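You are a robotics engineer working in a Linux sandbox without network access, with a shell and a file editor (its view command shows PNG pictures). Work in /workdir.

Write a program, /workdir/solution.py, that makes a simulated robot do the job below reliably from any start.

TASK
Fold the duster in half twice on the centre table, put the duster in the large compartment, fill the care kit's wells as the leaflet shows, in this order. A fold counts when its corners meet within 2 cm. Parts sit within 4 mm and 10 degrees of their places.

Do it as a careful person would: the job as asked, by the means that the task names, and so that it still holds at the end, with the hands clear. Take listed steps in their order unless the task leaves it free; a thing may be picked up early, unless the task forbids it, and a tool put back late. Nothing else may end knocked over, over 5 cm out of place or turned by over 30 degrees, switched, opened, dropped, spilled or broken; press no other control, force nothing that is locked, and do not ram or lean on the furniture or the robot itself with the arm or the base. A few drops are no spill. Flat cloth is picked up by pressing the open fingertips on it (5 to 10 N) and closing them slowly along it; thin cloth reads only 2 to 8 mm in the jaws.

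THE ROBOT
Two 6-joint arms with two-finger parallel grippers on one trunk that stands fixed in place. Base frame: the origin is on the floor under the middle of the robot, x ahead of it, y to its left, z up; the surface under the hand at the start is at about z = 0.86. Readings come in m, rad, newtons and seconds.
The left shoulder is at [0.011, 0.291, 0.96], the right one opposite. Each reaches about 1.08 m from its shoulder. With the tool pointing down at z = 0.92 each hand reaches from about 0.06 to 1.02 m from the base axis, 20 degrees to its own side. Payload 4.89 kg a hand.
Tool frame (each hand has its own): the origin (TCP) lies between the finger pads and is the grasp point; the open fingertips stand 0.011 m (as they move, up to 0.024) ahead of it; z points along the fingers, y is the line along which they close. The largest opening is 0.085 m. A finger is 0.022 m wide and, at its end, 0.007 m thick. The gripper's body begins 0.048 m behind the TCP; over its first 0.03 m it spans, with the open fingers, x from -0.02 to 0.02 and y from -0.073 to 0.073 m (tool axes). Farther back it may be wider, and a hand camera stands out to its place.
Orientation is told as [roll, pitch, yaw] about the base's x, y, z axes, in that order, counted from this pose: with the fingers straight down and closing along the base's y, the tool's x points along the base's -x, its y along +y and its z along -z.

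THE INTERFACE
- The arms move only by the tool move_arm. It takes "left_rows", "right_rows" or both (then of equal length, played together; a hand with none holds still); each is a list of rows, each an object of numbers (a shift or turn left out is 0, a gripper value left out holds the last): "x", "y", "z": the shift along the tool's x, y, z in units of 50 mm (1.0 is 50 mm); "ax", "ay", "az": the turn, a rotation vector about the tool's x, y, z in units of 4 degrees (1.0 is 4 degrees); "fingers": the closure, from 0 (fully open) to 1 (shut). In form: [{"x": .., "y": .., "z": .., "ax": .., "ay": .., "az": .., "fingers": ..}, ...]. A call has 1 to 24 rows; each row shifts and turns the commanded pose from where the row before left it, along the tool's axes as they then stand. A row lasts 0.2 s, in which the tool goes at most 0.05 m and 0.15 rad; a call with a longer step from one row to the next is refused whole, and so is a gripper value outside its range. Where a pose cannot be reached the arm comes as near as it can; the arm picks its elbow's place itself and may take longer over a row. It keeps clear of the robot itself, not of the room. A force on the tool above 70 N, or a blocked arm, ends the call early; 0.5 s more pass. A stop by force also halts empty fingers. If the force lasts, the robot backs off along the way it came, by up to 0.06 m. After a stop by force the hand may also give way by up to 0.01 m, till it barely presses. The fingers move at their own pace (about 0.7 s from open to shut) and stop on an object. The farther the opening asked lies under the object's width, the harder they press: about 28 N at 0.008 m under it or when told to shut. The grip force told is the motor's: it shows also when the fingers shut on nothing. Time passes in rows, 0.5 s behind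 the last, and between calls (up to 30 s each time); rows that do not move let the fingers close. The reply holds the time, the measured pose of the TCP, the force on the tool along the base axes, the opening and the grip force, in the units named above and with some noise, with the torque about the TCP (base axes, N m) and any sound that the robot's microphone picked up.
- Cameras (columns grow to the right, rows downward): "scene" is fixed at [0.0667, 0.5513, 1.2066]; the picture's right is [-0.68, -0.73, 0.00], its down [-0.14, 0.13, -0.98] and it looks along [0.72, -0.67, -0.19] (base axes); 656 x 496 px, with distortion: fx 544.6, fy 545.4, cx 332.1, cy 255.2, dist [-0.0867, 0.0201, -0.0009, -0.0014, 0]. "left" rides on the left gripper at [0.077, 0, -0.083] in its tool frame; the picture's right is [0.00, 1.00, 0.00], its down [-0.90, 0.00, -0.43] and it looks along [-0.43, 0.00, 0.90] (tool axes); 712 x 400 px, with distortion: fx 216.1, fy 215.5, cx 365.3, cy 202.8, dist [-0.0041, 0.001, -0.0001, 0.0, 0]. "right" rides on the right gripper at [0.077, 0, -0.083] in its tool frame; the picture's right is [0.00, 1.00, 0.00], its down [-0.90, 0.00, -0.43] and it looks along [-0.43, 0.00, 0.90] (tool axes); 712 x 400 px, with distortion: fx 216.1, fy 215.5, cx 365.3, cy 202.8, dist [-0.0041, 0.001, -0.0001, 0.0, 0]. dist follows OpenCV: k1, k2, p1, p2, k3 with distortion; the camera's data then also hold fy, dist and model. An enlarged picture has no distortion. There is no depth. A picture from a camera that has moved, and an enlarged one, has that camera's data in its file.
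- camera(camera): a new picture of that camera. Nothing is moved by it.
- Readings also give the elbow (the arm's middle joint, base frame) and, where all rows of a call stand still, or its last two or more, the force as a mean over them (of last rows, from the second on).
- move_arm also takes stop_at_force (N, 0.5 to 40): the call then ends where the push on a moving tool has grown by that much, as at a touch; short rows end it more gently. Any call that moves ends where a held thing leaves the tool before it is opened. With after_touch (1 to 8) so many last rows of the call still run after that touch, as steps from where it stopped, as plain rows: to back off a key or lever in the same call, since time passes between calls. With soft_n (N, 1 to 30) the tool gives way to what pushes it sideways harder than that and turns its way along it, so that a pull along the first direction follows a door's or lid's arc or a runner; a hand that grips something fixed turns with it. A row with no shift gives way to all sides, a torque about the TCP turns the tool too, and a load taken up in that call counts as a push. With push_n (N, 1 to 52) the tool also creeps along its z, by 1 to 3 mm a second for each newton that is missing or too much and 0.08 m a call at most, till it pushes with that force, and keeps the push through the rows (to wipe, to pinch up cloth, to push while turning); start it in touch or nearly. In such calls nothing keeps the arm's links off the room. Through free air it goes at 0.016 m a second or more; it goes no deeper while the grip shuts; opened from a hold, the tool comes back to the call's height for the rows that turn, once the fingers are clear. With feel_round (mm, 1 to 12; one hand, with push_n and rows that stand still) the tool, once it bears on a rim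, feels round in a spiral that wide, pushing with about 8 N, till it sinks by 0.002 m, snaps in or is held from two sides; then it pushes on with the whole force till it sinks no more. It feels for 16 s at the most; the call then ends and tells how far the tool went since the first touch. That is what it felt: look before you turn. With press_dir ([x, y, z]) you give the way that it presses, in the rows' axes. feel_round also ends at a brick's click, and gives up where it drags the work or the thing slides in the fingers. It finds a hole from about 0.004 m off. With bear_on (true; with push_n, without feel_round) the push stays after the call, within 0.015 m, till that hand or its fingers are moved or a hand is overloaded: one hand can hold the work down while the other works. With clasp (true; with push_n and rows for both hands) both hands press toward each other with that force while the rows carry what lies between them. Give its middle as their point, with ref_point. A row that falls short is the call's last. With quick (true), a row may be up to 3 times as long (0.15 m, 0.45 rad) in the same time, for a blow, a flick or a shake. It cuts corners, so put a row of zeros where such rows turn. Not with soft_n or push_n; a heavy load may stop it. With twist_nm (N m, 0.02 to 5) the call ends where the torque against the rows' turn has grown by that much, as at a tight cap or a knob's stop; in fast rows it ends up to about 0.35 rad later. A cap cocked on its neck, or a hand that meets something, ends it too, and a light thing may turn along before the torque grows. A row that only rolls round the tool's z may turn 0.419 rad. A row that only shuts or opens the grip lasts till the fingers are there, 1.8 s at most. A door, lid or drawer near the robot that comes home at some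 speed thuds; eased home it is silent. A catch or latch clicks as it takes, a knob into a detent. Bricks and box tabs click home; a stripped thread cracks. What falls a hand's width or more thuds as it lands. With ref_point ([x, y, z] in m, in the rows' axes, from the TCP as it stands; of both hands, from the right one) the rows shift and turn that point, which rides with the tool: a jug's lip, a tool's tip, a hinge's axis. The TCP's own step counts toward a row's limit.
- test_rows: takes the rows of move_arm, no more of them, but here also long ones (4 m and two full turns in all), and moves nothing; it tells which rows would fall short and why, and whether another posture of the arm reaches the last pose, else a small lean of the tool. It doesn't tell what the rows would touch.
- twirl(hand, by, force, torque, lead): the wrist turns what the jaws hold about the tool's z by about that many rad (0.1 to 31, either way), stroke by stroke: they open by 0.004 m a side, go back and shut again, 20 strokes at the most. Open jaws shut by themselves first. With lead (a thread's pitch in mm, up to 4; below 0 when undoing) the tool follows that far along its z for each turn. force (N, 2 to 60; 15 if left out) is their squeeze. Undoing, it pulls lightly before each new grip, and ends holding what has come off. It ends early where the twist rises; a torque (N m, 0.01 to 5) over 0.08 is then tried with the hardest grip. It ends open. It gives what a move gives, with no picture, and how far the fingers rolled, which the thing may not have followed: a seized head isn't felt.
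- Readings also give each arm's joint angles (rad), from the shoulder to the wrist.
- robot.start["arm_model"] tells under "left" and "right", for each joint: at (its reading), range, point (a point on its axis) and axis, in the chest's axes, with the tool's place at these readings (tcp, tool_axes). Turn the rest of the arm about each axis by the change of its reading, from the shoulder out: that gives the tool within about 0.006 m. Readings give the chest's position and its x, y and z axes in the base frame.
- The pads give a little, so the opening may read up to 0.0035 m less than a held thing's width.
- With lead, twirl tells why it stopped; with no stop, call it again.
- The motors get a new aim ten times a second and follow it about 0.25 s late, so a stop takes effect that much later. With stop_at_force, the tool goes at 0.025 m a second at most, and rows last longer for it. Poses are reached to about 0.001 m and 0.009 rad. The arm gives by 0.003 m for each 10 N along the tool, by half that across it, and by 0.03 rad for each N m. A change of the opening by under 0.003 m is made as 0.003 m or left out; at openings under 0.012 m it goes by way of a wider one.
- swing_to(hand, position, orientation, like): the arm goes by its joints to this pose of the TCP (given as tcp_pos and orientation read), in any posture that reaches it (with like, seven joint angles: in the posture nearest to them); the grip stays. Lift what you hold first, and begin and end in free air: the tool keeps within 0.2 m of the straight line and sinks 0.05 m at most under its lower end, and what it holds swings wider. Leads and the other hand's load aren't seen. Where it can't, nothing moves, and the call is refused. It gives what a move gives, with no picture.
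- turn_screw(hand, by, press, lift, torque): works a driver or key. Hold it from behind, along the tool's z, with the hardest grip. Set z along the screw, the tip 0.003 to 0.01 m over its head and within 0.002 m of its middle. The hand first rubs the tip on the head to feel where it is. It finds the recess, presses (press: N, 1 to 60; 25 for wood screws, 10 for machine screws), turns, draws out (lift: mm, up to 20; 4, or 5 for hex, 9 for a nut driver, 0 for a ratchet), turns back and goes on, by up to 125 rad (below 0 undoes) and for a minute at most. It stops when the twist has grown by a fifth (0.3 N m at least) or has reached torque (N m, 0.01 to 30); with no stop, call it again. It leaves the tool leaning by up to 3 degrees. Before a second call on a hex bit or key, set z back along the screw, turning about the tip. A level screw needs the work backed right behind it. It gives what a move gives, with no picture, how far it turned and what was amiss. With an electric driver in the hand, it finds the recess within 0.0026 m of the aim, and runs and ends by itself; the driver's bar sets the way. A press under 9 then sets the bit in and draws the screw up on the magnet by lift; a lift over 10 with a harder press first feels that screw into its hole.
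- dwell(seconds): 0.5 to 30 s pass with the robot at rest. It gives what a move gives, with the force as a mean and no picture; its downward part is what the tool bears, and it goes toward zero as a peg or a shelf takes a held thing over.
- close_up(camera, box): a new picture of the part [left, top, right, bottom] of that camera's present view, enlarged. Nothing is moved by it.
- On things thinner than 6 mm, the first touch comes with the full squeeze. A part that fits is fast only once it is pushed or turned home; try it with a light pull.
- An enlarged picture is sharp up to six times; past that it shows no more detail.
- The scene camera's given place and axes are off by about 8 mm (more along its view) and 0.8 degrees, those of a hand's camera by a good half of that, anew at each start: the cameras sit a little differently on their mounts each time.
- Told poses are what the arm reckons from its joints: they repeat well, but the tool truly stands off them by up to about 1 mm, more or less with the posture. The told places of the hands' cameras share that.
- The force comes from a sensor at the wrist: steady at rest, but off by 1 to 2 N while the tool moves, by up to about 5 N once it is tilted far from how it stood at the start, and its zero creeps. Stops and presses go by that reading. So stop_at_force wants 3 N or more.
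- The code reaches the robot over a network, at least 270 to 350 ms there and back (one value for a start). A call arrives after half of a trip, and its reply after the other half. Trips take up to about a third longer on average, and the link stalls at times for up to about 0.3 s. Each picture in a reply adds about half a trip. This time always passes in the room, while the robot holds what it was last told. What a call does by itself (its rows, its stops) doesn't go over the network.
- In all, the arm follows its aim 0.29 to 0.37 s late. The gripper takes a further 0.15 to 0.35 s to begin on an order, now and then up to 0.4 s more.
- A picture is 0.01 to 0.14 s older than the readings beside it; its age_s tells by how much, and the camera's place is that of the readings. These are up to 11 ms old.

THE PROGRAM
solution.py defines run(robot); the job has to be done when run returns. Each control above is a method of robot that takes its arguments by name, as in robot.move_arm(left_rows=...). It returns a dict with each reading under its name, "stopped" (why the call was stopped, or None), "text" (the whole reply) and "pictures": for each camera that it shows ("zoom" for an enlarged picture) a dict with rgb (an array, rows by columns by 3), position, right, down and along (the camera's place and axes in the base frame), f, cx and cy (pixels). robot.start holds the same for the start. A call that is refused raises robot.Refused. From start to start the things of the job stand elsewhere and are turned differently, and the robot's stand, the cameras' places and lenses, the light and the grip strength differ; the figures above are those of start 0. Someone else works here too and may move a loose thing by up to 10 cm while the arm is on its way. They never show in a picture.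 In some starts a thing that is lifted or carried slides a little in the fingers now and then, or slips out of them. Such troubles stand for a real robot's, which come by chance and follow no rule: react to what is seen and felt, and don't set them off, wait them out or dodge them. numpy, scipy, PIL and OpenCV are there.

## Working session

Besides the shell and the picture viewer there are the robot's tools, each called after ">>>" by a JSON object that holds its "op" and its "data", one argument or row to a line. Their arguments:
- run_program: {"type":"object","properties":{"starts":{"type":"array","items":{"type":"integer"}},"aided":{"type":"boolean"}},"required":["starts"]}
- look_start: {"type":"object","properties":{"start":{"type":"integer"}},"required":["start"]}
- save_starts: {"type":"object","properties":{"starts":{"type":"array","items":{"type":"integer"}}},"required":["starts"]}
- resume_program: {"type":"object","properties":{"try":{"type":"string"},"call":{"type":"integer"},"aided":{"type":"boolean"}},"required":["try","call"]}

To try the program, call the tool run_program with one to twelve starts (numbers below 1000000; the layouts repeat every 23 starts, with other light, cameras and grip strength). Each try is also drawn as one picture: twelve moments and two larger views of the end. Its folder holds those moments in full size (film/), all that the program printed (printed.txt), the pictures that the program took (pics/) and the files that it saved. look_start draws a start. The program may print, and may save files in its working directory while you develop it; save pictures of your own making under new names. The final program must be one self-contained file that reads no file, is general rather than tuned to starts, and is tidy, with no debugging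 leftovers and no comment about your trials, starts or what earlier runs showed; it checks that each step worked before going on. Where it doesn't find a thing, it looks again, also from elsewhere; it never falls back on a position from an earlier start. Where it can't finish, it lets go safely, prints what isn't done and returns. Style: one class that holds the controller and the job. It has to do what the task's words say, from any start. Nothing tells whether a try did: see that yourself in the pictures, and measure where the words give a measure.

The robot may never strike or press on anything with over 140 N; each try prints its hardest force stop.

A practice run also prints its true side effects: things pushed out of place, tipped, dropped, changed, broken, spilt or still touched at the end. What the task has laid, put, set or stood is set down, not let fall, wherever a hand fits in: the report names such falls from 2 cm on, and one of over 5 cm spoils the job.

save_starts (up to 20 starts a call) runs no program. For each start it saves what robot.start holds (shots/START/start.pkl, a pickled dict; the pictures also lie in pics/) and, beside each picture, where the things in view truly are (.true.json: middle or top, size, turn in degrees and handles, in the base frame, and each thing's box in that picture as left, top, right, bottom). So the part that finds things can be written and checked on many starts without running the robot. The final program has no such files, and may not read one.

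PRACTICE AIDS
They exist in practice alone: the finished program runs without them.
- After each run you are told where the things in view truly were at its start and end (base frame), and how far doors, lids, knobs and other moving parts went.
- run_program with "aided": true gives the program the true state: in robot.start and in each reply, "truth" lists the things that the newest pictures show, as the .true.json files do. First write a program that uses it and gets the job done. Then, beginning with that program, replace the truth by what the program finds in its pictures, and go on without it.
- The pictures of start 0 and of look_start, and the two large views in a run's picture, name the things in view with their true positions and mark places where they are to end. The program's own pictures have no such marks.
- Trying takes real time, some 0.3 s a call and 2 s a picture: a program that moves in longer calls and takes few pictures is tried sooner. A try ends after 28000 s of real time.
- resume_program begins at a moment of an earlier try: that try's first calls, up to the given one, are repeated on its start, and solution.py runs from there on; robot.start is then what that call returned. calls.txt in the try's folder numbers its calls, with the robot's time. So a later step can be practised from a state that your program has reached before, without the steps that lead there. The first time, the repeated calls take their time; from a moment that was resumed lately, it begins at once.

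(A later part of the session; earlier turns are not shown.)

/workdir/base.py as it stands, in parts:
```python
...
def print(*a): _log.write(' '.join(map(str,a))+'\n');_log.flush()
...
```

View /workdir/v/a.png

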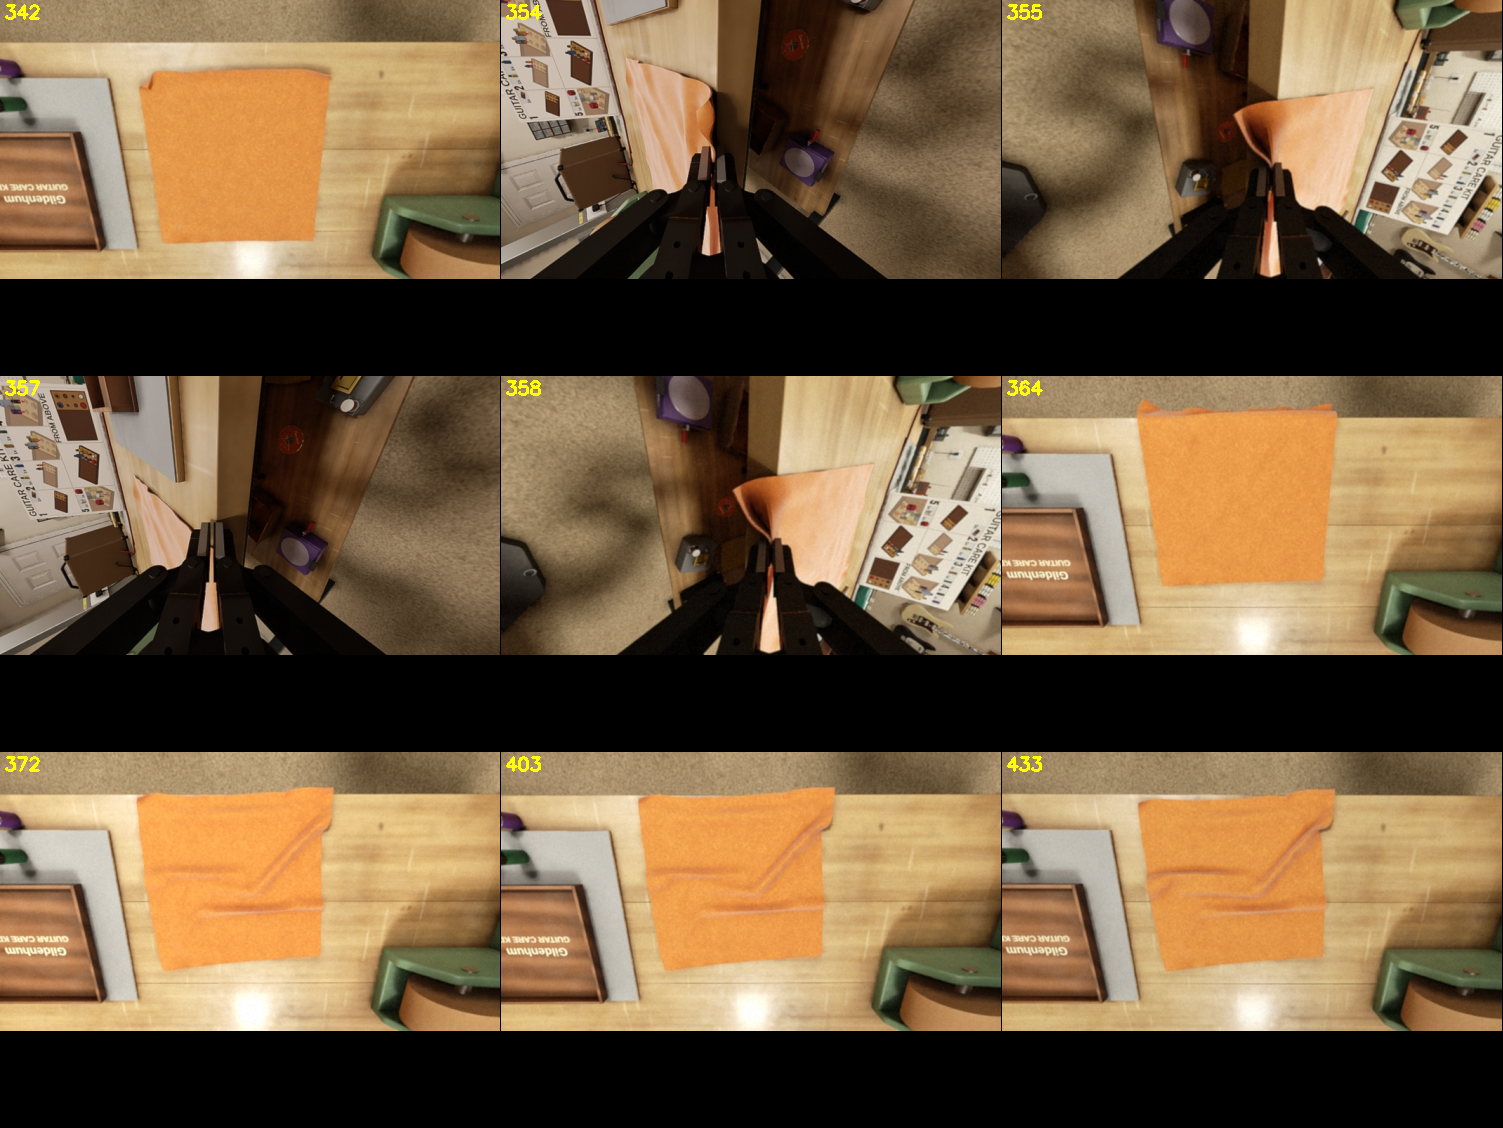

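```bash
cd /workdir && cat runs/037_start119/printed.txt | head -20; grep -n -i "reach" runs/037_start119/calls.txt | head; head -5 runs/037_start119/calls.txt | cut -c1-250; grep -n "out of reach\|was stopped" src/*.py
```

```text
Broken off: the arm was stopped: out of reach
Broken off: the arm was stopped: out of reach
Done.
1 1.4 s move_arm
2 4.1 s move_arm
3 5.4 s dwell
4 5.7 s close_up
5 9.9 s move_arm
src/20_motion.py:63:            stop = reply["stopped"] or ("out of reach" if "out of reach" in reply["text"] else None)
src/20_motion.py:271:            raise Trouble("the arm was stopped: " + stop)
src/40_parts.py:271:            raise Trouble("the arm was stopped: " + stop)
src/dbg.py:23:    if 'out of reach' in r['text'] or (r['stopped'] and 'stop_at_force' not in k):
```

```bash
cd /workdir && cat src/20_motion.py
```

```text
class CareKitJob:
    """The controller and the job."""

    def __init__(self, robot):
        self.robot = robot
        self.state = dict(robot.start)
        self.aim = {hand: self.pose(hand) for hand in HANDS}
        self.mount = {hand: np.zeros(6) for hand in HANDS}
        self.fixtures = {"table": [(vec(1.0, 0.0, TABLE - 0.5), np.eye(3), vec(0.6, 2.0, 0.5))]}
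        self.white = {hand: None for hand in HANDS}
        self.case = None
        self.bench = None
        self.board = None
        self.zone = None
        self.lining = 0.0
        self.seated = set()
        self.grip = None
        self.parts = {}
        self.load = {hand: None for hand in HANDS}
        self.folds = 0
        self.rounds = 0
        self.spreads = 0
        self.stowings = 0
        self.stowed = False
        self.failed = []
        self.balked = []
        self.dice = np.random.default_rng(0)

    # ---- readings and plain motion ----

    def call(self, control, **arguments):
        try:
            reply = getattr(self.robot, control)(**arguments)
        except self.robot.Refused as refusal:
            raise Trouble(f"a call was refused: {refusal}") from refusal
        self.state.update(reply)
        return reply

    def pose(self, hand):
        axes = Rotation.from_euler("xyz", self.state[hand + "_orientation"]).as_matrix() @ TOOL_DOWN
        return vec(*self.state[hand + "_tcp_pos"]), axes

    def width(self, hand):
        return self.state[hand + "_grip_width"]

    def play(self, paths, opening=None, **options):
        """Runs paths of equal length (hand: positions, axes); returns why they stopped, if they did."""
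        rows = {}
        for hand, (points, axes) in paths.items():
            before = np.concatenate([[self.aim[hand][1]], axes[:-1]])
            steps = np.diff(points, axis=0, prepend=[self.aim[hand][0]])
            shifts = np.einsum("nij,ni->nj", before, steps) / 0.05
            turns = Rotation.from_matrix(before.transpose(0, 2, 1) @ axes).as_rotvec(degrees=True) / 4
            rows[hand] = [dict(zip(("x", "y", "z", "ax", "ay", "az"), map(float, row)))
                          for row in np.hstack([shifts, turns])]
            if opening is not None:
                for row, value in zip(rows[hand], np.broadcast_to(opening, len(points))):
                    row["fingers"] = float(np.clip(1 - value / FULL_OPENING, 0, 1))
        stop = None
        for first in range(0, len(points), 24):
            reply = self.call("move_arm", **{hand + "_rows": rows[hand][first:first + 24] for hand in rows}, **options)
            stop = reply["stopped"] or ("out of reach" if "out of reach" in reply["text"] else None)
            if stop:
                break
        for hand, (points, axes) in paths.items():
            measured = self.pose(hand)
            strayed = np.linalg.norm(measured[0] - points[-1]) > 0.0025 or np.abs(measured[1] - axes[-1]).max() > 0.03
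            self.aim[hand] = measured if stop or strayed else (points[-1], axes[-1])
        return stop

    def trace(self, ways, step=0.045, swing=0.13):
        """Row poses from the present aims through waypoints (each hand: pose), clear of the wrist's end stops."""
        now = {hand: self.aim[hand] for hand in ways[0]}
        pieces = {hand: [] for hand in now}
        for way in ways:
            ends, count = {}, 1
            for hand, (point, axes) in way.items():
                both = np.array([now[hand][0], point]), np.array([now[hand][1], axes])
                roll = self.skeleton(hand, *both)["roll"]
                ends[hand] = both[0], both[1][:, :, 2], roll
                angle = max(Rotation.from_matrix(both[1][0].T @ axes).magnitude(), abs(roll[1] - roll[0]))
                count = max(count, int(np.ceil(max(np.linalg.norm(point - both[0][0]) / step, angle / swing) - 1e-6)))
            while True:
                share = np.linspace(0, 1, count + 1)[:, None]
                piece = {hand: self.rolled(hand, *(e[0] + share * (e[1] - e[0]) for e in ends[hand])) for hand in way}
                fastest = max(Rotation.from_matrix(axes[:-1].transpose(0, 2, 1) @ axes[1:]).magnitude().max()
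                              for _, axes in piece.values())
                if fastest < 0.147 or count > 200:
                    break
                count += 1
            for hand, (points, axes) in piece.items():
                arm = self.skeleton(hand, points, axes)
                points = points - np.maximum(arm["stretch"] - STRETCH - 0.004, 0)[:, None] * unit(arm["root"] - SHOULDER[hand])
                pieces[hand].append((points[1:], axes[1:]))
            now = way
        return {hand: tuple(np.concatenate(column) for column in zip(*pieces[hand])) for hand in pieces}

    def move(self, ways, step=0.045, opening=None, **options):
        return self.play(self.trace(ways, step), opening, **options)

    def shift(self, hands, by, **options):
        return self.move([{hand: (self.aim[hand][0] + by, self.aim[hand][1]) for hand in hands}], **options)

    def stay(self, hands, rows, opening=None, **options):
        return self.play({hand: tuple(np.repeat([a], rows, 0) for a in self.aim[hand]) for hand in hands},
                         opening, **options)

    # ---- arm model and clearances ----

    @staticmethod
    def skeleton(hand, points, axes):
        """The arm's joints, its stretch and the wrist's roll for arrays of tool poses."""
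        pointing = axes[..., 2]
        wrist = points - WRIST_TO_TCP * pointing
        out = wrist - SHOULDER[hand]
        aside = np.arcsin(WRIST_ASIDE / np.maximum(np.hypot(out[:, 0], out[:, 1]), 0.2))
        azimuth = np.arctan2(out[:, 1], out[:, 0]) - SIDE[hand] * aside
        ahead = np.stack([np.cos(azimuth), np.sin(azimuth), 0 * azimuth], -1)
        across = np.cross(UP, ahead)
        link = unit(np.cross(pointing, across))
        knuckle = wrist - WRIST_LINK * link
        root = knuckle - SIDE[hand] * WRIST_ASIDE * across
        span = root - SHOULDER[hand]
        stretch = np.linalg.norm(span, axis=-1)
        along = (stretch ** 2 + UPPER_ARM ** 2 - FOREARM ** 2) / (2 * stretch)
        rise = np.sqrt(np.maximum(UPPER_ARM ** 2 - along ** 2, 0))
        elbow = SHOULDER[hand] + along[:, None] * unit(span) + rise[:, None] * np.cross(unit(span), across)
        side = np.cross(pointing, link)
        roll = np.arctan2(-np.sum(axes[..., 0] * side, -1), -np.sum(axes[..., 0] * link, -1))
        return {"wrist": wrist, "link": link, "side": side, "knuckle": knuckle, "root": root, "elbow": elbow,
                "aside": knuckle - root, "stretch": stretch, "roll": roll, "skew": np.abs(np.sum(pointing * across, -1))}

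    def rolled(self, hand, points, pointing, roll):
        """Tool poses from positions, pointing directions and the wrist's roll."""
        pointing = unit(pointing)
        arm = self.skeleton(hand, points, np.stack([pointing] * 3, -1))
        x = -np.cos(roll) * arm["link"] - np.sin(roll) * arm["side"]
        return points, np.stack([x, np.cross(pointing, x), pointing], -1)

    def reachable(self, hand, points, axes, stretch=STRETCH):
        arm = self.skeleton(hand, points, axes)
        return ((arm["stretch"] < stretch) & (arm["stretch"] > 0.175) & (np.abs(arm["roll"]) < 2.95)
                & (arm["skew"] < 0.9) & (arm["link"][:, 2] > -0.9))

    @staticmethod
    def finger_balls(opening):
        """Balls (x, y, z, radius in the tool frame) that outline the two fingers' ends."""
        half, tip = opening / 2, tip_ahead(opening)
        profile = [(0.0, back) for back in (0.0, 0.006, 0.012, 0.018, 0.025)] + [(0.007, 0.0)]
        profile += [(0.0125, back) for back in (0.007, 0.014, 0.022, 0.036)]
        return np.array([(x, side * (half + y), tip - back, 0.0) for side in (-1, 1) for y, back in profile
                         for x in np.linspace(-0.011, 0.011, 3 if back else 5)])

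    @staticmethod
    def hand_balls(opening):
        """Balls that outline the linkage, the gripper's body and the camera."""
        half, tip = opening / 2, tip_ahead(opening)
        bend = 0.05 + 0.08 * opening
        links = [(x, s * y, z, 0.011) for s in (-1, 1) for x in (-0.008, 0.008) for y, z in (
            (half + 0.004, tip - 0.046), (half + 0.022, tip - 0.051), ((half + 0.022 + bend) / 2, tip - 0.07),
            (bend + 0.002, tip - 0.09))]
        body = [(0, -0.012, -0.066, 0.02), (0, 0.012, -0.066, 0.02), (0, -0.024, -0.087, 0.02), (0, 0.024, -0.087, 0.02),
                (-0.04, 0, -0.096, 0.021), (0.081, -0.008, -0.099, 0.022), (0.081, 0.008, -0.099, 0.022),
                (0.055, 0, -0.113, 0.012)]
        return np.array(links + body + [(0, 0, z, 0.043) for z in np.arange(-0.118, -0.28, -0.035)])

    def balls(self, hand, points, axes, opening, fingers=True, loaded=True):
        """Centres (pose, ball, 3) and radii of the balls that cover hand, load and arm."""
        local = [self.hand_balls(opening)]
        if fingers:
            local.append(self.finger_balls(opening))
            if loaded and self.load[hand] is not None:
                local.append(self.load[hand])
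        local = np.vstack(local)
        arm = self.skeleton(hand, points, axes)
        bones = [(arm["wrist"], arm["knuckle"], (-0.2, 0.35, 0.7, 1.0), 0.046),
                 (arm["knuckle"], arm["root"], (0.33, 0.66, 1.0, 1.2), 0.046),
                 (arm["root"], arm["elbow"], np.arange(0.12, 0.9, 0.12), 0.046),
                 (arm["elbow"], arm["elbow"] + arm["aside"], (0.0, 0.5, 1.1), 0.07),
                 (arm["elbow"] + arm["aside"], SHOULDER[hand] + arm["aside"], (0.2, 0.4, 0.6), 0.065)]
        joints = np.stack([a + share * (b - a) for a, b, shares, _ in bones for share in shares], 1)
        centres = np.concatenate([points[:, None] + local[:, :3] @ axes.transpose(0, 2, 1), joints], 1)
        return centres, np.concatenate([local[:, 3], [radius for *_, shares, radius in bones for _ in shares]])

    def distance(self, points, skip=()):
        """Signed distance of points from the known fixtures and parts."""
        nearest = np.full(points.shape[:-1], np.inf)
        for name, (solid, *hollows) in self.fixtures.items():
            if name not in skip:
                gaps = [box_distance(points, solid)] + [-box_distance(points, hollow) for hollow in hollows]
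                nearest = np.minimum(nearest, np.max(gaps, 0))
        for name, part in self.parts.items():
            if name not in skip:
                nearest = np.minimum(nearest, self.part_distance(name, part, points))
        return nearest

    def part_distance(self, name, part, points):
        along = (points - part["foot"]) @ part["axis"]
        radial = np.sqrt(np.maximum(np.sum((points - part["foot"]) ** 2, -1) - along ** 2, 0))
        nearest = np.inf
        for radius, low, high, _ in PARTS[name]["shape"]:
            a, b = radial - radius, np.maximum(low - along, along - high)
            nearest = np.minimum(nearest, np.hypot(np.maximum(a, 0), np.maximum(b, 0)) + np.minimum(np.maximum(a, b), 0))
        return nearest

    def clearance(self, hand, points, axes, opening, skip=(), loaded=True):
        centres, radii = self.balls(hand, points, axes, opening, loaded=loaded)
        return (self.distance(centres, skip) - radii).min(-1)

    @staticmethod
    def gap_between(first, second):
        """The gap between two sets of balls (centres, radii), pose by pose."""
        (a, ra), (b, rb) = first, second
        squares = np.sum(a * a, -1)[:, :, None] + np.sum(b * b, -1)[:, None] - 2 * a @ b.transpose(0, 2, 1)
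        return (np.sqrt(np.maximum(squares, 0)) - ra[:, None] - rb).min((1, 2))

    def arms_apart(self, right, left, opening=0.04):
        """The gap between the two arms for pairs of poses."""
        return self.gap_between(*(self.balls(hand, *poses, opening, fingers=False) for hand, poses in zip(HANDS, (right, left))))

    def apart_from_other(self, hand, points, axes):
        poses = {other: tuple(a[None] for a in self.aim[other]) for other in HANDS}
        poses[hand] = points, axes
        return self.arms_apart(poses["right"], poses["left"], FULL_OPENING)

    # ---- planned motion ----

    @staticmethod
    def leanings(axes, most=1.0):
        """The given tool axes leant in all directions, least lean first, and the angles of lean."""
        vectors = np.array([np.zeros(3)] + [angle * heading(direction) for angle in np.arange(0.1, most + 0.01, 0.1)
                                            for direction in np.arange(12) * np.pi / 6])
        return turn(vectors) @ axes, np.linalg.norm(vectors, axis=1)

    def within_reach(self, hand, point, axes):
        """The pose at a point with the least lean from the given axes that the arm reaches."""
        leant, _ = self.leanings(axes)
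        good = self.reachable(hand, np.broadcast_to(point, (len(leant), 3)), leant, STRETCH - 0.004)
        return point, leant[np.argmax(good)]

    def travel(self, goals, opening=None, skip=(), margin=0.012, step=0.045):
        """Takes one or both hands to poses on the lowest way that is clear of everything."""
        size = {hand: max(self.width(hand), opening or 0.0) for hand in goals}
        best = None
        for height, back in [(0, 0)] + list(itertools.product((*np.arange(0.93, 1.05, 0.015), 1.08, 1.13, 1.19), (0.0, 0.1))):
            def over(hand, pose):
                home = unit(at_height(SHOULDER[hand] - pose[0], 0))
                return self.within_reach(hand, at_height(pose[0] + back * home, max(pose[0][2], height)), pose[1])
            ways = [{hand: over(hand, poses[hand]) for hand in goals} for poses in (self.aim, goals)] if height else []
            fine = self.trace(ways + [goals], 0.012, 0.06)
            score = np.inf
            for hand, path in fine.items():
                gaps = self.clearance(hand, *path, size[hand], skip)
                travelled = np.cumsum(np.linalg.norm(np.diff(path[0], axis=0, prepend=path[0][:1]), axis=1))
                wanted = np.minimum(gaps[0] + 0.1 * travelled, gaps[-1] + 0.1 * (travelled[-1] - travelled)) - 0.002
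                score = min(score, (gaps - np.minimum(wanted, margin)).min())
                if not self.reachable(hand, *path, STRETCH + 0.006).all():
                    score = min(score, -0.05)
            apart = (self.arms_apart(fine["right"], fine["left"]) if len(goals) == 2
                     else self.apart_from_other(hand, *fine[hand]))
            score = min(score, apart.min() - min(0.01, apart[0], apart[-1]))
            if best is None or score > best[0]:
                best = score, ways
            if score >= 0:
                break
        if best[0] < 0.004 - margin:
            raise Trouble("no clear way for the arm")
        stop = self.move(best[1] + [goals], step, opening)
        if stop:
            raise Trouble("the arm was stopped: " + stop)

    def let_all_go(self):
        """Lowers a hand that still holds something till it touches, opens it, and lifts low hands clear."""
        self.fixtures.pop("unseen", None)
        self.grip = self.load["right"] = None
        for hand in HANDS:
            self.aim[hand] = self.pose(hand)
            if self.state[hand + "_grip_force"] > 1 and self.width(hand) > EMPTY:
                self.shift([hand], (TABLE - self.aim[hand][0][2]) * UP, step=0.005, stop_at_force=4)
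            point, axes = self.aim[hand]
            if point[2] < 1.02:
                self.stay([hand], 3, min(self.width(hand) + 0.012, FULL_OPENING))
                self.move([{hand: self.within_reach(hand, at_height(point, 1.02), axes)}], 0.02)

    def rest_pose(self, hand):
        return vec(0.45, -SIDE[hand] * 0.36, 1.17), TOOL_DOWN

    def rest(self, *hands):
        away = {hand: self.rest_pose(hand) for hand in hands
                if np.linalg.norm(self.aim[hand][0] - self.rest_pose(hand)[0]) > 0.02}
        if away:
            self.travel(away)
```

```bash
cd /workdir && ls runs/037_start119 runs/037_start119/film; wc -l runs/037_start119/calls.txt; cat src/dbg.py; grep -l "out of reach" runs/*/log.txt runs/*/printed.txt | head -30
```

```text
runs/037_start119:
calls.txt
film
film.png
pics
printed.txt
solution.py

runs/037_start119/film:
00_0s.png
01_51s.png
02_111s.png
03_249s.png
04_390s.png
05_604s.png
06_842s.png
07_1050s.png
08_1299s.png
09_1780s.png
10_2196s.png
11_2563s.png
979 runs/037_start119/calls.txt

import pickle, time, sys
_log = open('log.txt', 'w');_job=[];_dump=open('views.pkl','wb');LIMIT=[900]
def log(*a):
    _log.write('%4.0f '%(_job[0].state['time_s'] if _job else 0)+' '.join(str(np.round(x, 3 if np.abs(x).max()<1.5 else 1).tolist()) if isinstance(x, (np.ndarray, np.floating, float)) else str(x).replace('\n',' ')[:150] for x in a) + '\n'); _log.flush()
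def thing(s, name):
    for t in s.state.get('truth', []):
        if t['name'] == name: s.__dict__.setdefault('_seen', {})[name] = t
    return s.__dict__.get('_seen', {}).get(name)
TN=dict(zip(PARTS,['fret oil bottle','polish bottle','guitar slide','dusting brush','lube stick','bridge pin tube','wax pot','pick tin']))
def _err(s,name,part):
    t=[t for t in s.state.get('truth', []) if t['name']==TN[name]]
    if not t:return 'err ?'
    return 'err %s tilt %s/%.0f'%(np.round((part['foot']+part['axis']*s.length(name)/2-t[0]['centre'])*1000,1).tolist(),t[0]['tilt'],np.degrees(np.arccos(np.clip(part['axis'][2],-1,1))))
CareKitJob.err=_err
_init=CareKitJob.__init__
def _i(s,r):_init(s,r);_job.append(s)
CareKitJob.__init__=_i
_call=CareKitJob.call
def _c(s,control,**k):
    if s.state['time_s']-s.robot.start['time_s']>LIMIT[0]:raise RuntimeError('time limit')
    r=_call(s,control,**k)
    if 'out of reach' in r['text'] or (r['stopped'] and 'stop_at_force' not in k):
        log('STOP',r['stopped'],[l[:140] for l in r['text'].split('\n') if 'reach' in l][:1],[(round(float(a['stretch'][0]),3),round(float(a['roll'][0]),2)) for a in (s.skeleton(h,*(x[None] for x in s.pose(h))) for h in HANDS)])
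    return r
CareKitJob.call=_c
_view=CareKitJob.view_of;_n=[0]
def _v(s,hand,picture):
    v=_view(s,hand,picture);f=sys._getframe(2);by=[]
    while f and len(by)<3:by.append(f.f_code.co_name);f=f.f_back
    d={k:v[k] for k in('hand','told','focal','centre','dist','tool','opening')};d['png']=cv2.imencode('.png',np.ascontiguousarray(v['rgb']),[cv2.IMWRITE_PNG_COMPRESSION,1])[1]
    pickle.dump(dict(view=d,by=by,t=s.state['time_s'],truth=s.state.get('truth'),job={k:x for k,x in s.__dict__.items() if k not in('robot','state','_seen') and not callable(x)},state={k:x for k,x in s.state.items() if k not in('pictures','truth','text')}),_dump);_dump.flush()
    return v
CareKitJob.view_of=_v

def _note(s,tag):
    d=thing(s,'duster');o=0
    f=lambda P:' '.join('(%d,%d,%d)'%tuple(np.round(s.off_corner(vec(*p))*1000)) for p in P)
    log(tag,d['lies_open'],f(d['own_corners']),'| tips',f(s.tips()),'w',vec(s.width('right'),s.width('left'))*1000+1e-3,'%d/%d'%tuple(s.state[h+'_grip_force'] for h in HANDS))
CareKitJob.note=_note
def _cerr(s,pts):
    C=np.array(thing(s,'duster')['own_corners'])[:,:2];D=np.linalg.norm(pts[:,None,:2]-C,axis=-1)
    return ' '.join('c%d:%d'%(d.argmin(),d.min()*1000) for d in D)+' span %d'%(np.linalg.norm(pts[1]-pts[0])*1000)
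CareKitJob.cloth_err=_cerr

def _crerr(s,pts):
    C=np.array(thing(s,'duster')['own_corners'])[:,:2];n=np.cross(UP,unit(pts[1]-pts[0]))[:2]
    return 'side '+str(np.round((C-pts[0,:2])@n*1000).astype(int).tolist())+' span %d'%(np.linalg.norm(pts[1]-pts[0])*1000)
CareKitJob.crease_err=_crerr
def _serr(s,ends):
    C=np.array(thing(s,'duster')['own_corners']);o=[]
    for e in ends:o.append(np.round((C[np.linalg.norm((C-e)[:,:2],axis=1)<.03]-at_height(e,TABLE))*1000).astype(int).tolist())
    return 'true-seen '+str(o).replace(' ','')
CareKitJob.side_err=_serr
def guarded(f):
    def run(robot):
        import traceback
        try:f(robot)
        except Exception:_log.write(traceback.format_exc()[-700:]);_log.flush()
    return run
runs/008_start11/log.txt
runs/015_start11/log.txt
runs/015_start16/log.txt
runs/015_start18/log.txt
runs/015_start3/log.txt
runs/015_start4/log.txt
runs/016_start10/log.txt
runs/016_start3/log.txt
runs/016_start40/log.txt
runs/018_start18/log.txt
runs/018_start4/log.txt
runs/018_start7/log.txt
runs/020_start21/log.txt
runs/033_start1019/log.txt
runs/036_start2008/log.txt
runs/005_start0/printed.txt
runs/005_start10/printed.txt
runs/005_start3/printed.txt
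runs/033_start1019/printed.txt
runs/037_start119/printed.txt
```

```bash
cd /workdir && grep -B4 -A4 "out of reach" runs/033_start1019/log.txt runs/036_start2008/log.txt | cut -c1-260; sed -n 1,979p runs/037_start119/calls.txt | awk '{print $1,$2,$4}' | tr '\n' ';' | sed 's/move_arm/m/g; s/close_up/C/g; s/dwell/d/g; s/camera/c/g' | cut -c1-100 >/dev/null; python3 - <<'E'
L=[l.split() for l in open('/workdir/runs/037_start119/calls.txt')]
s='';t0=0
for l in L:
    c={'move_arm':'m','close_up':'C','dwell':'d','camera':'c'}.get(l[3],'?')
    s+=c
    if c=='C':
        print(l[0],l[1],s,end=' | ');s=''
E
```

```text
runs/033_start1019/log.txt- 279 pinched 0.26 (172,79,1) (231,221,14) (152,217,1) (44,210,3) | tips (152,103,20) (102,239,22) w [2.3, 2.3] 27/28
runs/033_start1019/log.txt- 308 SEEN 0 0.40 0.38 (274,20,6) (100,124,1) (157,100,9) (194,262,14) | tips (-201,-411,284) (121,219,376) w [84.6, 84.6] 0/0
runs/033_start1019/log.txt- 308 SPREAD edge False 0.149 1.9 (-1, -1) c1:20 c0:37 span 211 [[119.4, 130.4], [308.3, 35.5]]
runs/033_start1019/log.txt- 325 pinched 0.35 (293,16,5) (106,127,17) (163,104,36) (198,265,13) | tips (131,128,20) (318,27,19) w [2.0, 1.6] 27/28
runs/033_start1019/log.txt: 327 STOP None ['right hand out of reach, approached as far as the arm can: row 4 (row 4: the arm would meet the other arm; short by 0.012 m and 0.052 rad)'] [(0.765, 1.05), (0.789, 0.3)]
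runs/033_start1019/log.txt- 327 TROUBLE the duster slipped, or the arms were stopped
runs/033_start1019/log.txt: 330 STOP None ['right hand out of reach, approached as far as the arm can: row 2 (row 2: the arm would meet the other arm; short by 0.004 m and 0.0 rad)'] [(0.77, 1.06), (0.789, 0.3)]
runs/033_start1019/log.txt: 331 STOP None ['right hand out of reach, approached as far as the arm can: row 1 (row 1: the arm would meet the other arm; short by 0.017 m and 0.0 rad)'] [(0.77, 1.06), (0.789, 0.3)]
runs/033_start1019/log.txt: 333 STOP None ['right hand out of reach, approached as far as the arm can: row 1 (row 1: the arm would meet the other arm; short by 0.044 m and 0.07 rad)'] [(0.77, 1.06), (0.789, 0.3)]
runs/033_start1019/log.txt: 333 BROKEN ^^^   File "solution.py", line 621, in travel     raise Trouble("the arm was stopped: " + stop) <run_path>.Trouble: the arm was stopped: out of reach 
runs/033_start1019/log.txt: 336 STOP None ['right hand out of reach, approached as far as the arm can: row 1 (row 1: the arm would meet the other arm; short by 0.019 m and 0.0 rad)'] [(0.77, 1.06), (0.789, 0.3)]
runs/033_start1019/log.txt: 337 STOP None ['left hand out of reach, approached as far as the arm can: row 1 (row 1: the arm would meet the other arm; short by 0.005 m and 0.0 rad)'] [(0.77, 1.06), (0.789, 0.3)]
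runs/033_start1019/log.txt- 349 SEEN 0 0.42 0.41 (287,-24,17) (103,40,1) (153,33,8) (175,224,18) | tips (-201,-411,286) (121,218,377) w [85.0, 84.6] 0/0
runs/033_start1019/log.txt- 349 SPREAD edge False 0.086 0.929 (-1, -1) c1:23 c0:56 span 136 [[123.0, 50.6], [257.2, 23.8]]
runs/033_start1019/log.txt- 354 STOP stopped in row 14 (left hand): the arm was blocked (arm near the other arm); the commanded pose is now the measured one [] [(0.7, 0.64), (0.789, -0.04)]
runs/033_start1019/log.txt- 354 TROUBLE the arm was stopped: stopped in row 14 (left hand): the arm was blocked (arm near the other arm); the commanded pose is now the measured one
--
runs/036_start2008/log.txt- 216 SPREAD tips False 0.05 1.07 (-1, -1) c1:25 c2:65 span 189 [[183.2, 176.4], [282.5, 338.1]]
runs/036_start2008/log.txt- 237 pinched 0.38 (296,41,1) (178,167,22) (296,402,15) (167,248,1) | tips (191,187,19) (283,338,18) w [2.4, 1.5] 41/41
runs/036_start2008/log.txt- 276 SEEN 0 0.52 0.5 (114,123,1) (298,23,1) (200,276,2) (362,201,1) | tips (-203,-409,285) (122,219,376) w [84.8, 85.3] 0/0
runs/036_start2008/log.txt- 276 SPREAD edge False 0.111 1.362 (-1, -1) c0:21 c1:51 span 156 [[134.4, 130.9], [278.9, 70.5]]
runs/036_start2008/log.txt: 282 STOP None ['right hand out of reach, approached as far as the arm can: row 16 (row 16: the arm would meet the other arm; short by 0.016 m and 0.017 rad)'] [(0.785, 0.65), (0.799, 0.53)]
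runs/036_start2008/log.txt: 282 TROUBLE the arm was stopped: out of reach
runs/036_start2008/log.txt: 284 STOP None ['right hand out of reach, approached as far as the arm can: row 1 (row 1: the arm would meet the other arm; short by 0.004 m and 0.0 rad)'] [(0.784, 0.65), (0.799, 0.53)]
runs/036_start2008/log.txt: 287 STOP None ['right hand out of reach, approached as far as the arm can: row 6 (row 6: the arm would meet the other arm; short by 0.006 m and 0.0 rad)'] [(0.784, 0.66), (0.799, 0.53)]
runs/036_start2008/log.txt: 288 STOP None ['right hand out of reach, approached as far as the arm can: row 1 (row 1: the arm would meet the other arm; short by 0.016 m and 0.035 rad)'] [(0.784, 0.66), (0.799, 0.53)]
runs/036_start2008/log.txt- 306 SEEN 0 0.52 0.5 (114,123,1) (298,23,1) (200,276,2) (362,201,1) | tips (-202,-411,285) (121,219,376) w [84.8, 85.3] 0/0
runs/036_start2008/log.txt- 306 SPREAD tips False 0.044 0.912 (1, -1) c3:118 c0:89 span 252 [[337.0, 316.2], [201.4, 103.7]]
runs/036_start2008/log.txt- 347 pinched 0.46 (134,98,1) (277,28,1) (211,286,1) (363,203,1) | tips (209,114,19) (342,324,20) w [2.0, 3.2] 41/4
runs/036_start2008/log.txt- 379 SEEN 0 0.45 0.4 (235,16,1) (134,103,1) (255,182,20) (202,301,1) | tips (-200,-412,286) (122,219,375) w [85.3, 85.3] 0/0
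4 5.7 mmdC | 7 11.6 mdC | 10 16.3 mdC | 13 20.2 mdC | 16 25.4 mdC | 19 30.7 mdC | 23 39.5 mmdC | 26 46.1 mdC | 29 51.0 mdC | 32 56.2 mdC | 36 62.7 cmdC | 40 69.6 mmdC | 43 74.2 mdC | 46 78.2 mdC | 49 90.7 mcC | 71 131.3 mmmmmmdmmmmmmmmmmmmmdC | 87 191.1 mmmmmmmmmmmmmmdC | 102 255.1 mmmmmmmmmmmmmdC | 121 301.6 mmmmmmmmmmmmmmmmmdC | 136 356.8 mmmmmmmmmmmmmdC | 152 414.4 mmmmmmmmmmmmmmdC | 166 462.1 mmmmmmmmmmmmdC | 174 477.7 mmmmmmdC | 183 510.0 mmmmmmmmC | 184 510.5 C | 190 524.0 mmmmdC | 203 550.6 mmmmmmmmmmmdC | 218 600.8 mmmmmmmmmmmmmdC | 226 616.8 mmmmmmdC | 235 647.7 mmmmmmmmC | 236 648.2 C | 242 661.7 mmmmdC | 256 709.3 mmmmmmmmmmmmdC | 270 756.7 mmmmmmmmmmmmdC | 284 806.8 mmmmmmmmmmmmdC | 298 856.9 mmmmmmmmmmmmdC | 312 905.7 mmmmmmmmmmmmdC | 326 956.0 mmmmmmmmmmmmdC | 341 1011.4 mmmmmmmmmmmmmdC | 355 1058.1 mmmmmmmmmmmmdC | 363 1072.7 mmmmmmdC | 372 1103.7 mmmmmmmmC | 373 1104.2 C | 379 1118.2 mmmmdC | 393 1165.5 mmmmmmmmmmmmdC | 401 1180.0 mmmmmmdC | 410 1212.1 mmmmmmmmC | 411 1212.6 C | 417 1226.6 mmmmdC | 431 1272.6 mmmmmmmmmmmmdC | 445 1322.7 mmmmmmmmmmmmdC | 453 1337.2 mmmmmmdC | 462 1368.2 mmmmmmmmC | 463 1368.7 C | 469 1382.3 mmmmdC | 483 1423.6 mmmmmmmmmmmmdC | 491 1438.6 mmmmmmdC | 500 1469.7 mmmmmmmmC | 501 1470.2 C | 507 1486.1 mmmmdC | 521 1534.3 mmmmmmmmmmmmdC | 529 1549.7 mmmmmmdC | 538 1580.6 mmmmmmmmC | 539 1581.1 C | 545 1595.1 mmmmdC | 560 1643.4 mmmmmmmmmmmmmdC | 568 1659.0 mmmmmmdC | 577 1690.4 mmmmmmmmC | 578 1690.9 C | 584 1705.1 mmmmdC | 598 1746.9 mmmmmmmmmmmmdC | 606 1761.8 mmmmmmdC | 615 1792.8 mmmmmmmmC | 616 1793.3 C | 622 1806.6 mmmmdC | 635 1834.6 mmmmmmmmmmmdC | 649 1876.2 mmmmmmmmmmmmdC | 657 1891.4 mmmmmmdC | 666 1922.3 mmmmmmmmC | 667 1922.8 C | 673 1936.2 mmmmdC | 687 1978.1 mmmmmmmmmmmmdC | 695 1992.3 mmmmmmdC | 704 2023.4 mmmmmmmmC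 | 705 2023.9 C | 712 2041.2 mmmmmdC | 721 2062.7 mmmmmmmdC | 730 2092.9 mmmmmmmmC | 731 2093.4 C | 738 2109.7 mmmmmdC | 746 2124.4 mmmmmmdC | 750 2131.3 mmdC | 766 2175.1 mmmmmcmcmmmmmmdC | 769 2179.1 mdC | 772 2182.5 mdC | 775 2187.2 mdC | 778 2191.6 mdC | 781 2195.9 mdC | 784 2199.6 mdC | 787 2203.4 mdC | 790 2221.6 mcC | 800 2240.5 mmmmmdmmmC | 810 2256.7 mmmmmmmmmC | 813 2259.9 mcC | 821 2275.9 mmmdmmmC | 829 2290.1 mmmmmmmC | 832 2294.9 mcC | 840 2312.0 mmmdmmmC | 847 2324.5 mmmmmmC | 850 2327.9 mcC | 861 2347.8 mmmmmmdmmmC | 873 2378.4 mmmmmmmmmmmC | 876 2381.7 mcC | 884 2397.9 mmmdmmmC | 896 2420.8 mmmmmmmmmmmC | 899 2424.2 mcC | 910 2444.4 mmmmmmdmmmC | 922 2468.7 mmmmmmmmmmmC | 925 2471.3 mcC | 933 2486.8 mmmdmmmC | 945 2509.7 mmmmmmmmmmmC | 948 2512.7 mcC | 959 2530.4 mmmmmmdmmmC | 969 2545.7 mmmmmmmmmC | 972 2550.2 mdC | 975 2554.8 mdC | 978 2559.4 mdC | 
```

```bash
cd /workdir && cat base.py state.py | head -60; grep -h "other arm" runs/0[2-9]*/log.txt | cut -c1-60 | wc -l; grep -l "other arm" runs/*/log.txt
```

```text
import numpy as np, time, pickle, cv2
from scipy.spatial.transform import Rotation as Rot
DOWN=np.diag([-1.,1.,-1.])
def ori(r=0,p=0,y=0): return Rot.from_euler('xyz',[r,p,y]).as_matrix()@DOWN
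def V(*a): return np.array(a,float)
_log=open('log.txt','w')
def print(*a): _log.write(' '.join(map(str,a))+'\n');_log.flush()
class B:
    def __init__(s,robot):
        s.robot=robot;s.st=dict(robot.start);s.aim={h:s.pose(h) for h in('left','right')}
    def call(s,name,**kw):
        o=getattr(s.robot,name)(**kw);s.st.update(o);return o
    def pose(s,h): return V(*s.st[h+'_tcp_pos']),ori(*s.st[h+'_orientation'])
    def rows(s,ways,step=0.045,turn=0.14):
        hands=sorted({h for w in ways for h in w if h in('left','right')})
        rows={h:[] for h in hands};cur={h:s.aim[h] for h in hands}
        for w in ways:
            seg={};n=w.get('n',1)
            for h in hands:
                t=w.get(h,(None,None));p=cur[h][0] if t[0] is None else np.array(t[0],float);R=cur[h][1] if t[1] is None else t[1]
                rv=Rot.from_matrix(cur[h][1].T@R).as_rotvec();seg[h]=(p,R,rv,t[2] if len(t)>2 else None)
                n=max(n,int(np.ceil(max(np.linalg.norm(p-cur[h][0])/w.get('step',step),np.linalg.norm(rv)/turn)-1e-9)))
            for h in hands:
                p,R,rv,f=seg[h];Rc=cur[h][1]
                for i in range(n):
                    d=Rc.T@((p-cur[h][0])/n)/0.05;a=np.degrees(rv/n)/4
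                    r=dict(x=d[0],y=d[1],z=d[2],ax=a[0],ay=a[1],az=a[2])
                    if f is not None:r['fingers']=f if np.isscalar(f) else f[0]+(f[1]-f[0])*(i+1)/n
                    rows[h].append({k:float(v) for k,v in r.items()})
                    Rc=Rc@Rot.from_rotvec(rv/n).as_matrix()
                cur[h]=(p,R)
        return rows,cur
    def move(s,*ways,step=0.045,turn=0.14,**opt):
        rows,cur=s.rows(ways,step,turn);n=len(next(iter(rows.values())))
        for i in range(0,n,24):
            o=s.call('move_arm',**{h+'_rows':r[i:i+24] for h,r in rows.items()},**opt)
            if o['stopped'] or 'out of reach' in o['text']:break
        for h in rows: s.aim[h]=s.pose(h) if o['stopped'] or 'push_n' in opt or 'out of reach' in o['text'] else cur[h]
        if o['stopped']:print('  stopped:',o['stopped'])
        return o
    def go(s,h,p=None,R=None,f=None,n=1,**opt): return s.move({h:(p,R,f),'n':n},**opt)
    def pic(s,c): return s.call('camera',camera=c)['pictures'][c]
    def zoom(s,c,box): return s.call('close_up',camera=c,box=[int(b) for b in box])['pictures']['zoom']
    def thing(s,name):
        for t in s.st.get('truth',[]):
            if t['name']==name:return t
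    def show(s,h,tag=''):
        print(tag,h,'t',s.st['time_s'],'p',s.st[h+'_tcp_pos'],'aim',s.aim[h][0].round(4),'F',s.st[h+'_contact_force'],'w',s.st[h+'_grip_width'],'g',s.st[h+'_grip_force'])
def stretch(h,p,R):
    """distance shoulder-wrist1 (max 0.817)"""
    sg=1 if h=='right' else -1
    W=p-0.242*R[:,2]-V(0.06,-0.42*sg,0.96);r=np.hypot(W[0],W[1])
    az=np.arctan2(W[1],W[0])-sg*np.arcsin(0.134/r)
    e=V(np.cos(az),np.sin(az),0);n=V(-e[1],e[0],0)
    u=np.cross(R[:,2],n);u/=np.linalg.norm(u)
    W1=W-0.1*u
    return np.hypot(W1@e,W1[2])
def lean(h,p,yaw,lim=0.79):
    sg=1 if h=='right' else -1
    az=np.arctan2(p[1]+0.42*sg,p[0]-0.06);n=V(-np.sin(az),np.cos(az),0)
12
runs/015_start0/log.txt
runs/016_start10/log.txt
runs/016_start3/log.txt
runs/016_start40/log.txt
runs/018_start18/log.txt
runs/018_start4/log.txt
runs/018_start7/log.txt
runs/033_start1019/log.txt
runs/036_start2008/log.txt
```

```bash
cd /workdir && cat t36.py; cat t30.py
```

```text
# corner flaws in the apex pictures of unaided runs (one corner at a time)
from rp import *
import json
ims=[]
for run in sorted(glob.glob('runs/%s*'%sys.argv[1])):
    P=sorted(glob.glob(run+'/pics/*_zoom.json'));N=[int(p.split('/')[-1][:3]) for p in P];o=[]
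    for p,n in zip(P,N):
        if n+1 in N or n-1 in N:
            k=json.load(open(p));rgb=cv2.imread(p[:-4]+'png')[...,::-1].copy()
            if not 1.0<k['position'][2]<1.15:continue
            j=CareKitJob(fake.Fake(0)) if not ims else j;hand='right' if n+1 in N else 'left'
            j.bench=vec(0,0,0);j.case=vec(5,5,0);j.unhidden=lambda v:np.ones(v['rgb'].shape[:2],np.float32)
            v=j.view_of(hand,dict(k,rgb=rgb));ray=unit(v['axes']@vec((356-k['cx'])/k['f'],(200-k['cy'])/k['f'],1));c=v['position']+ray*(TABLE-v['position'][2])/ray[2]
            area=c[0]-.085,c[0]+.085,c[1]-.085,c[1]+.085;d=j.duster_in(v,area)
            if d is None:continue
            b=d['border'];b=b[inside(b,area,-.004)];s=SIDE[hand];e=b[np.argmin(b[:,0]+s*b[:,1])].copy();fl=[]
            way,inward=vec(0,s,0),vec(1,0,0)
            for _ in range(4):
                S,T=(b-e)@way,(b-e)@inward;hem,side=T[(S>.018)&(S<.05)&(np.abs(T)<.04)],S[(T>.018)&(T<.055)&(np.abs(S)<.04)]
                if min(len(hem),len(side))<8:break
                e+=np.median(hem)*inward+np.median(side)*way;fl=[np.linalg.norm(b-e,axis=1).min(),2*hem.std(),2*side.std()]
            o.append('%d:%s'%(n,'/'.join('%.1f'%(1000*x) for x in fl)));ims.append(0)
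    print(run[-3:],' '.join(o))
from t29 import *
for run in allruns(*sys.argv[1:]):
    L=parse(run);s='';k=0
    for e in L:
        w=e['l'].split()
        if e['tag']=='SPREAD':k+=1
        if e['tag']=='side':side=w
        if e['tag'] in('trailing','FOLDED','STOWED','SLIDE') and k:s+=' S%d'%k;k=0
        if e['tag']=='trailing':s+=' [%s:h%.0f t%.0f'%(side[2],float(side[3]),float(w[2]) if w[2]!='inf' else 99)
        if e['tag']=='free':
            C=e['C'];D=np.linalg.norm(C[:,None]-C,axis=-1)
            s+=' g%d]'%(D.max() if D.max()<80 else min(max(D[0,1],D[2,3]),max(D[0,3],D[1,2])))
        if e['tag']=='STOWED':s+=' => %d'%gap(e['C'])
    print(run[:3],run[9:],s)
```

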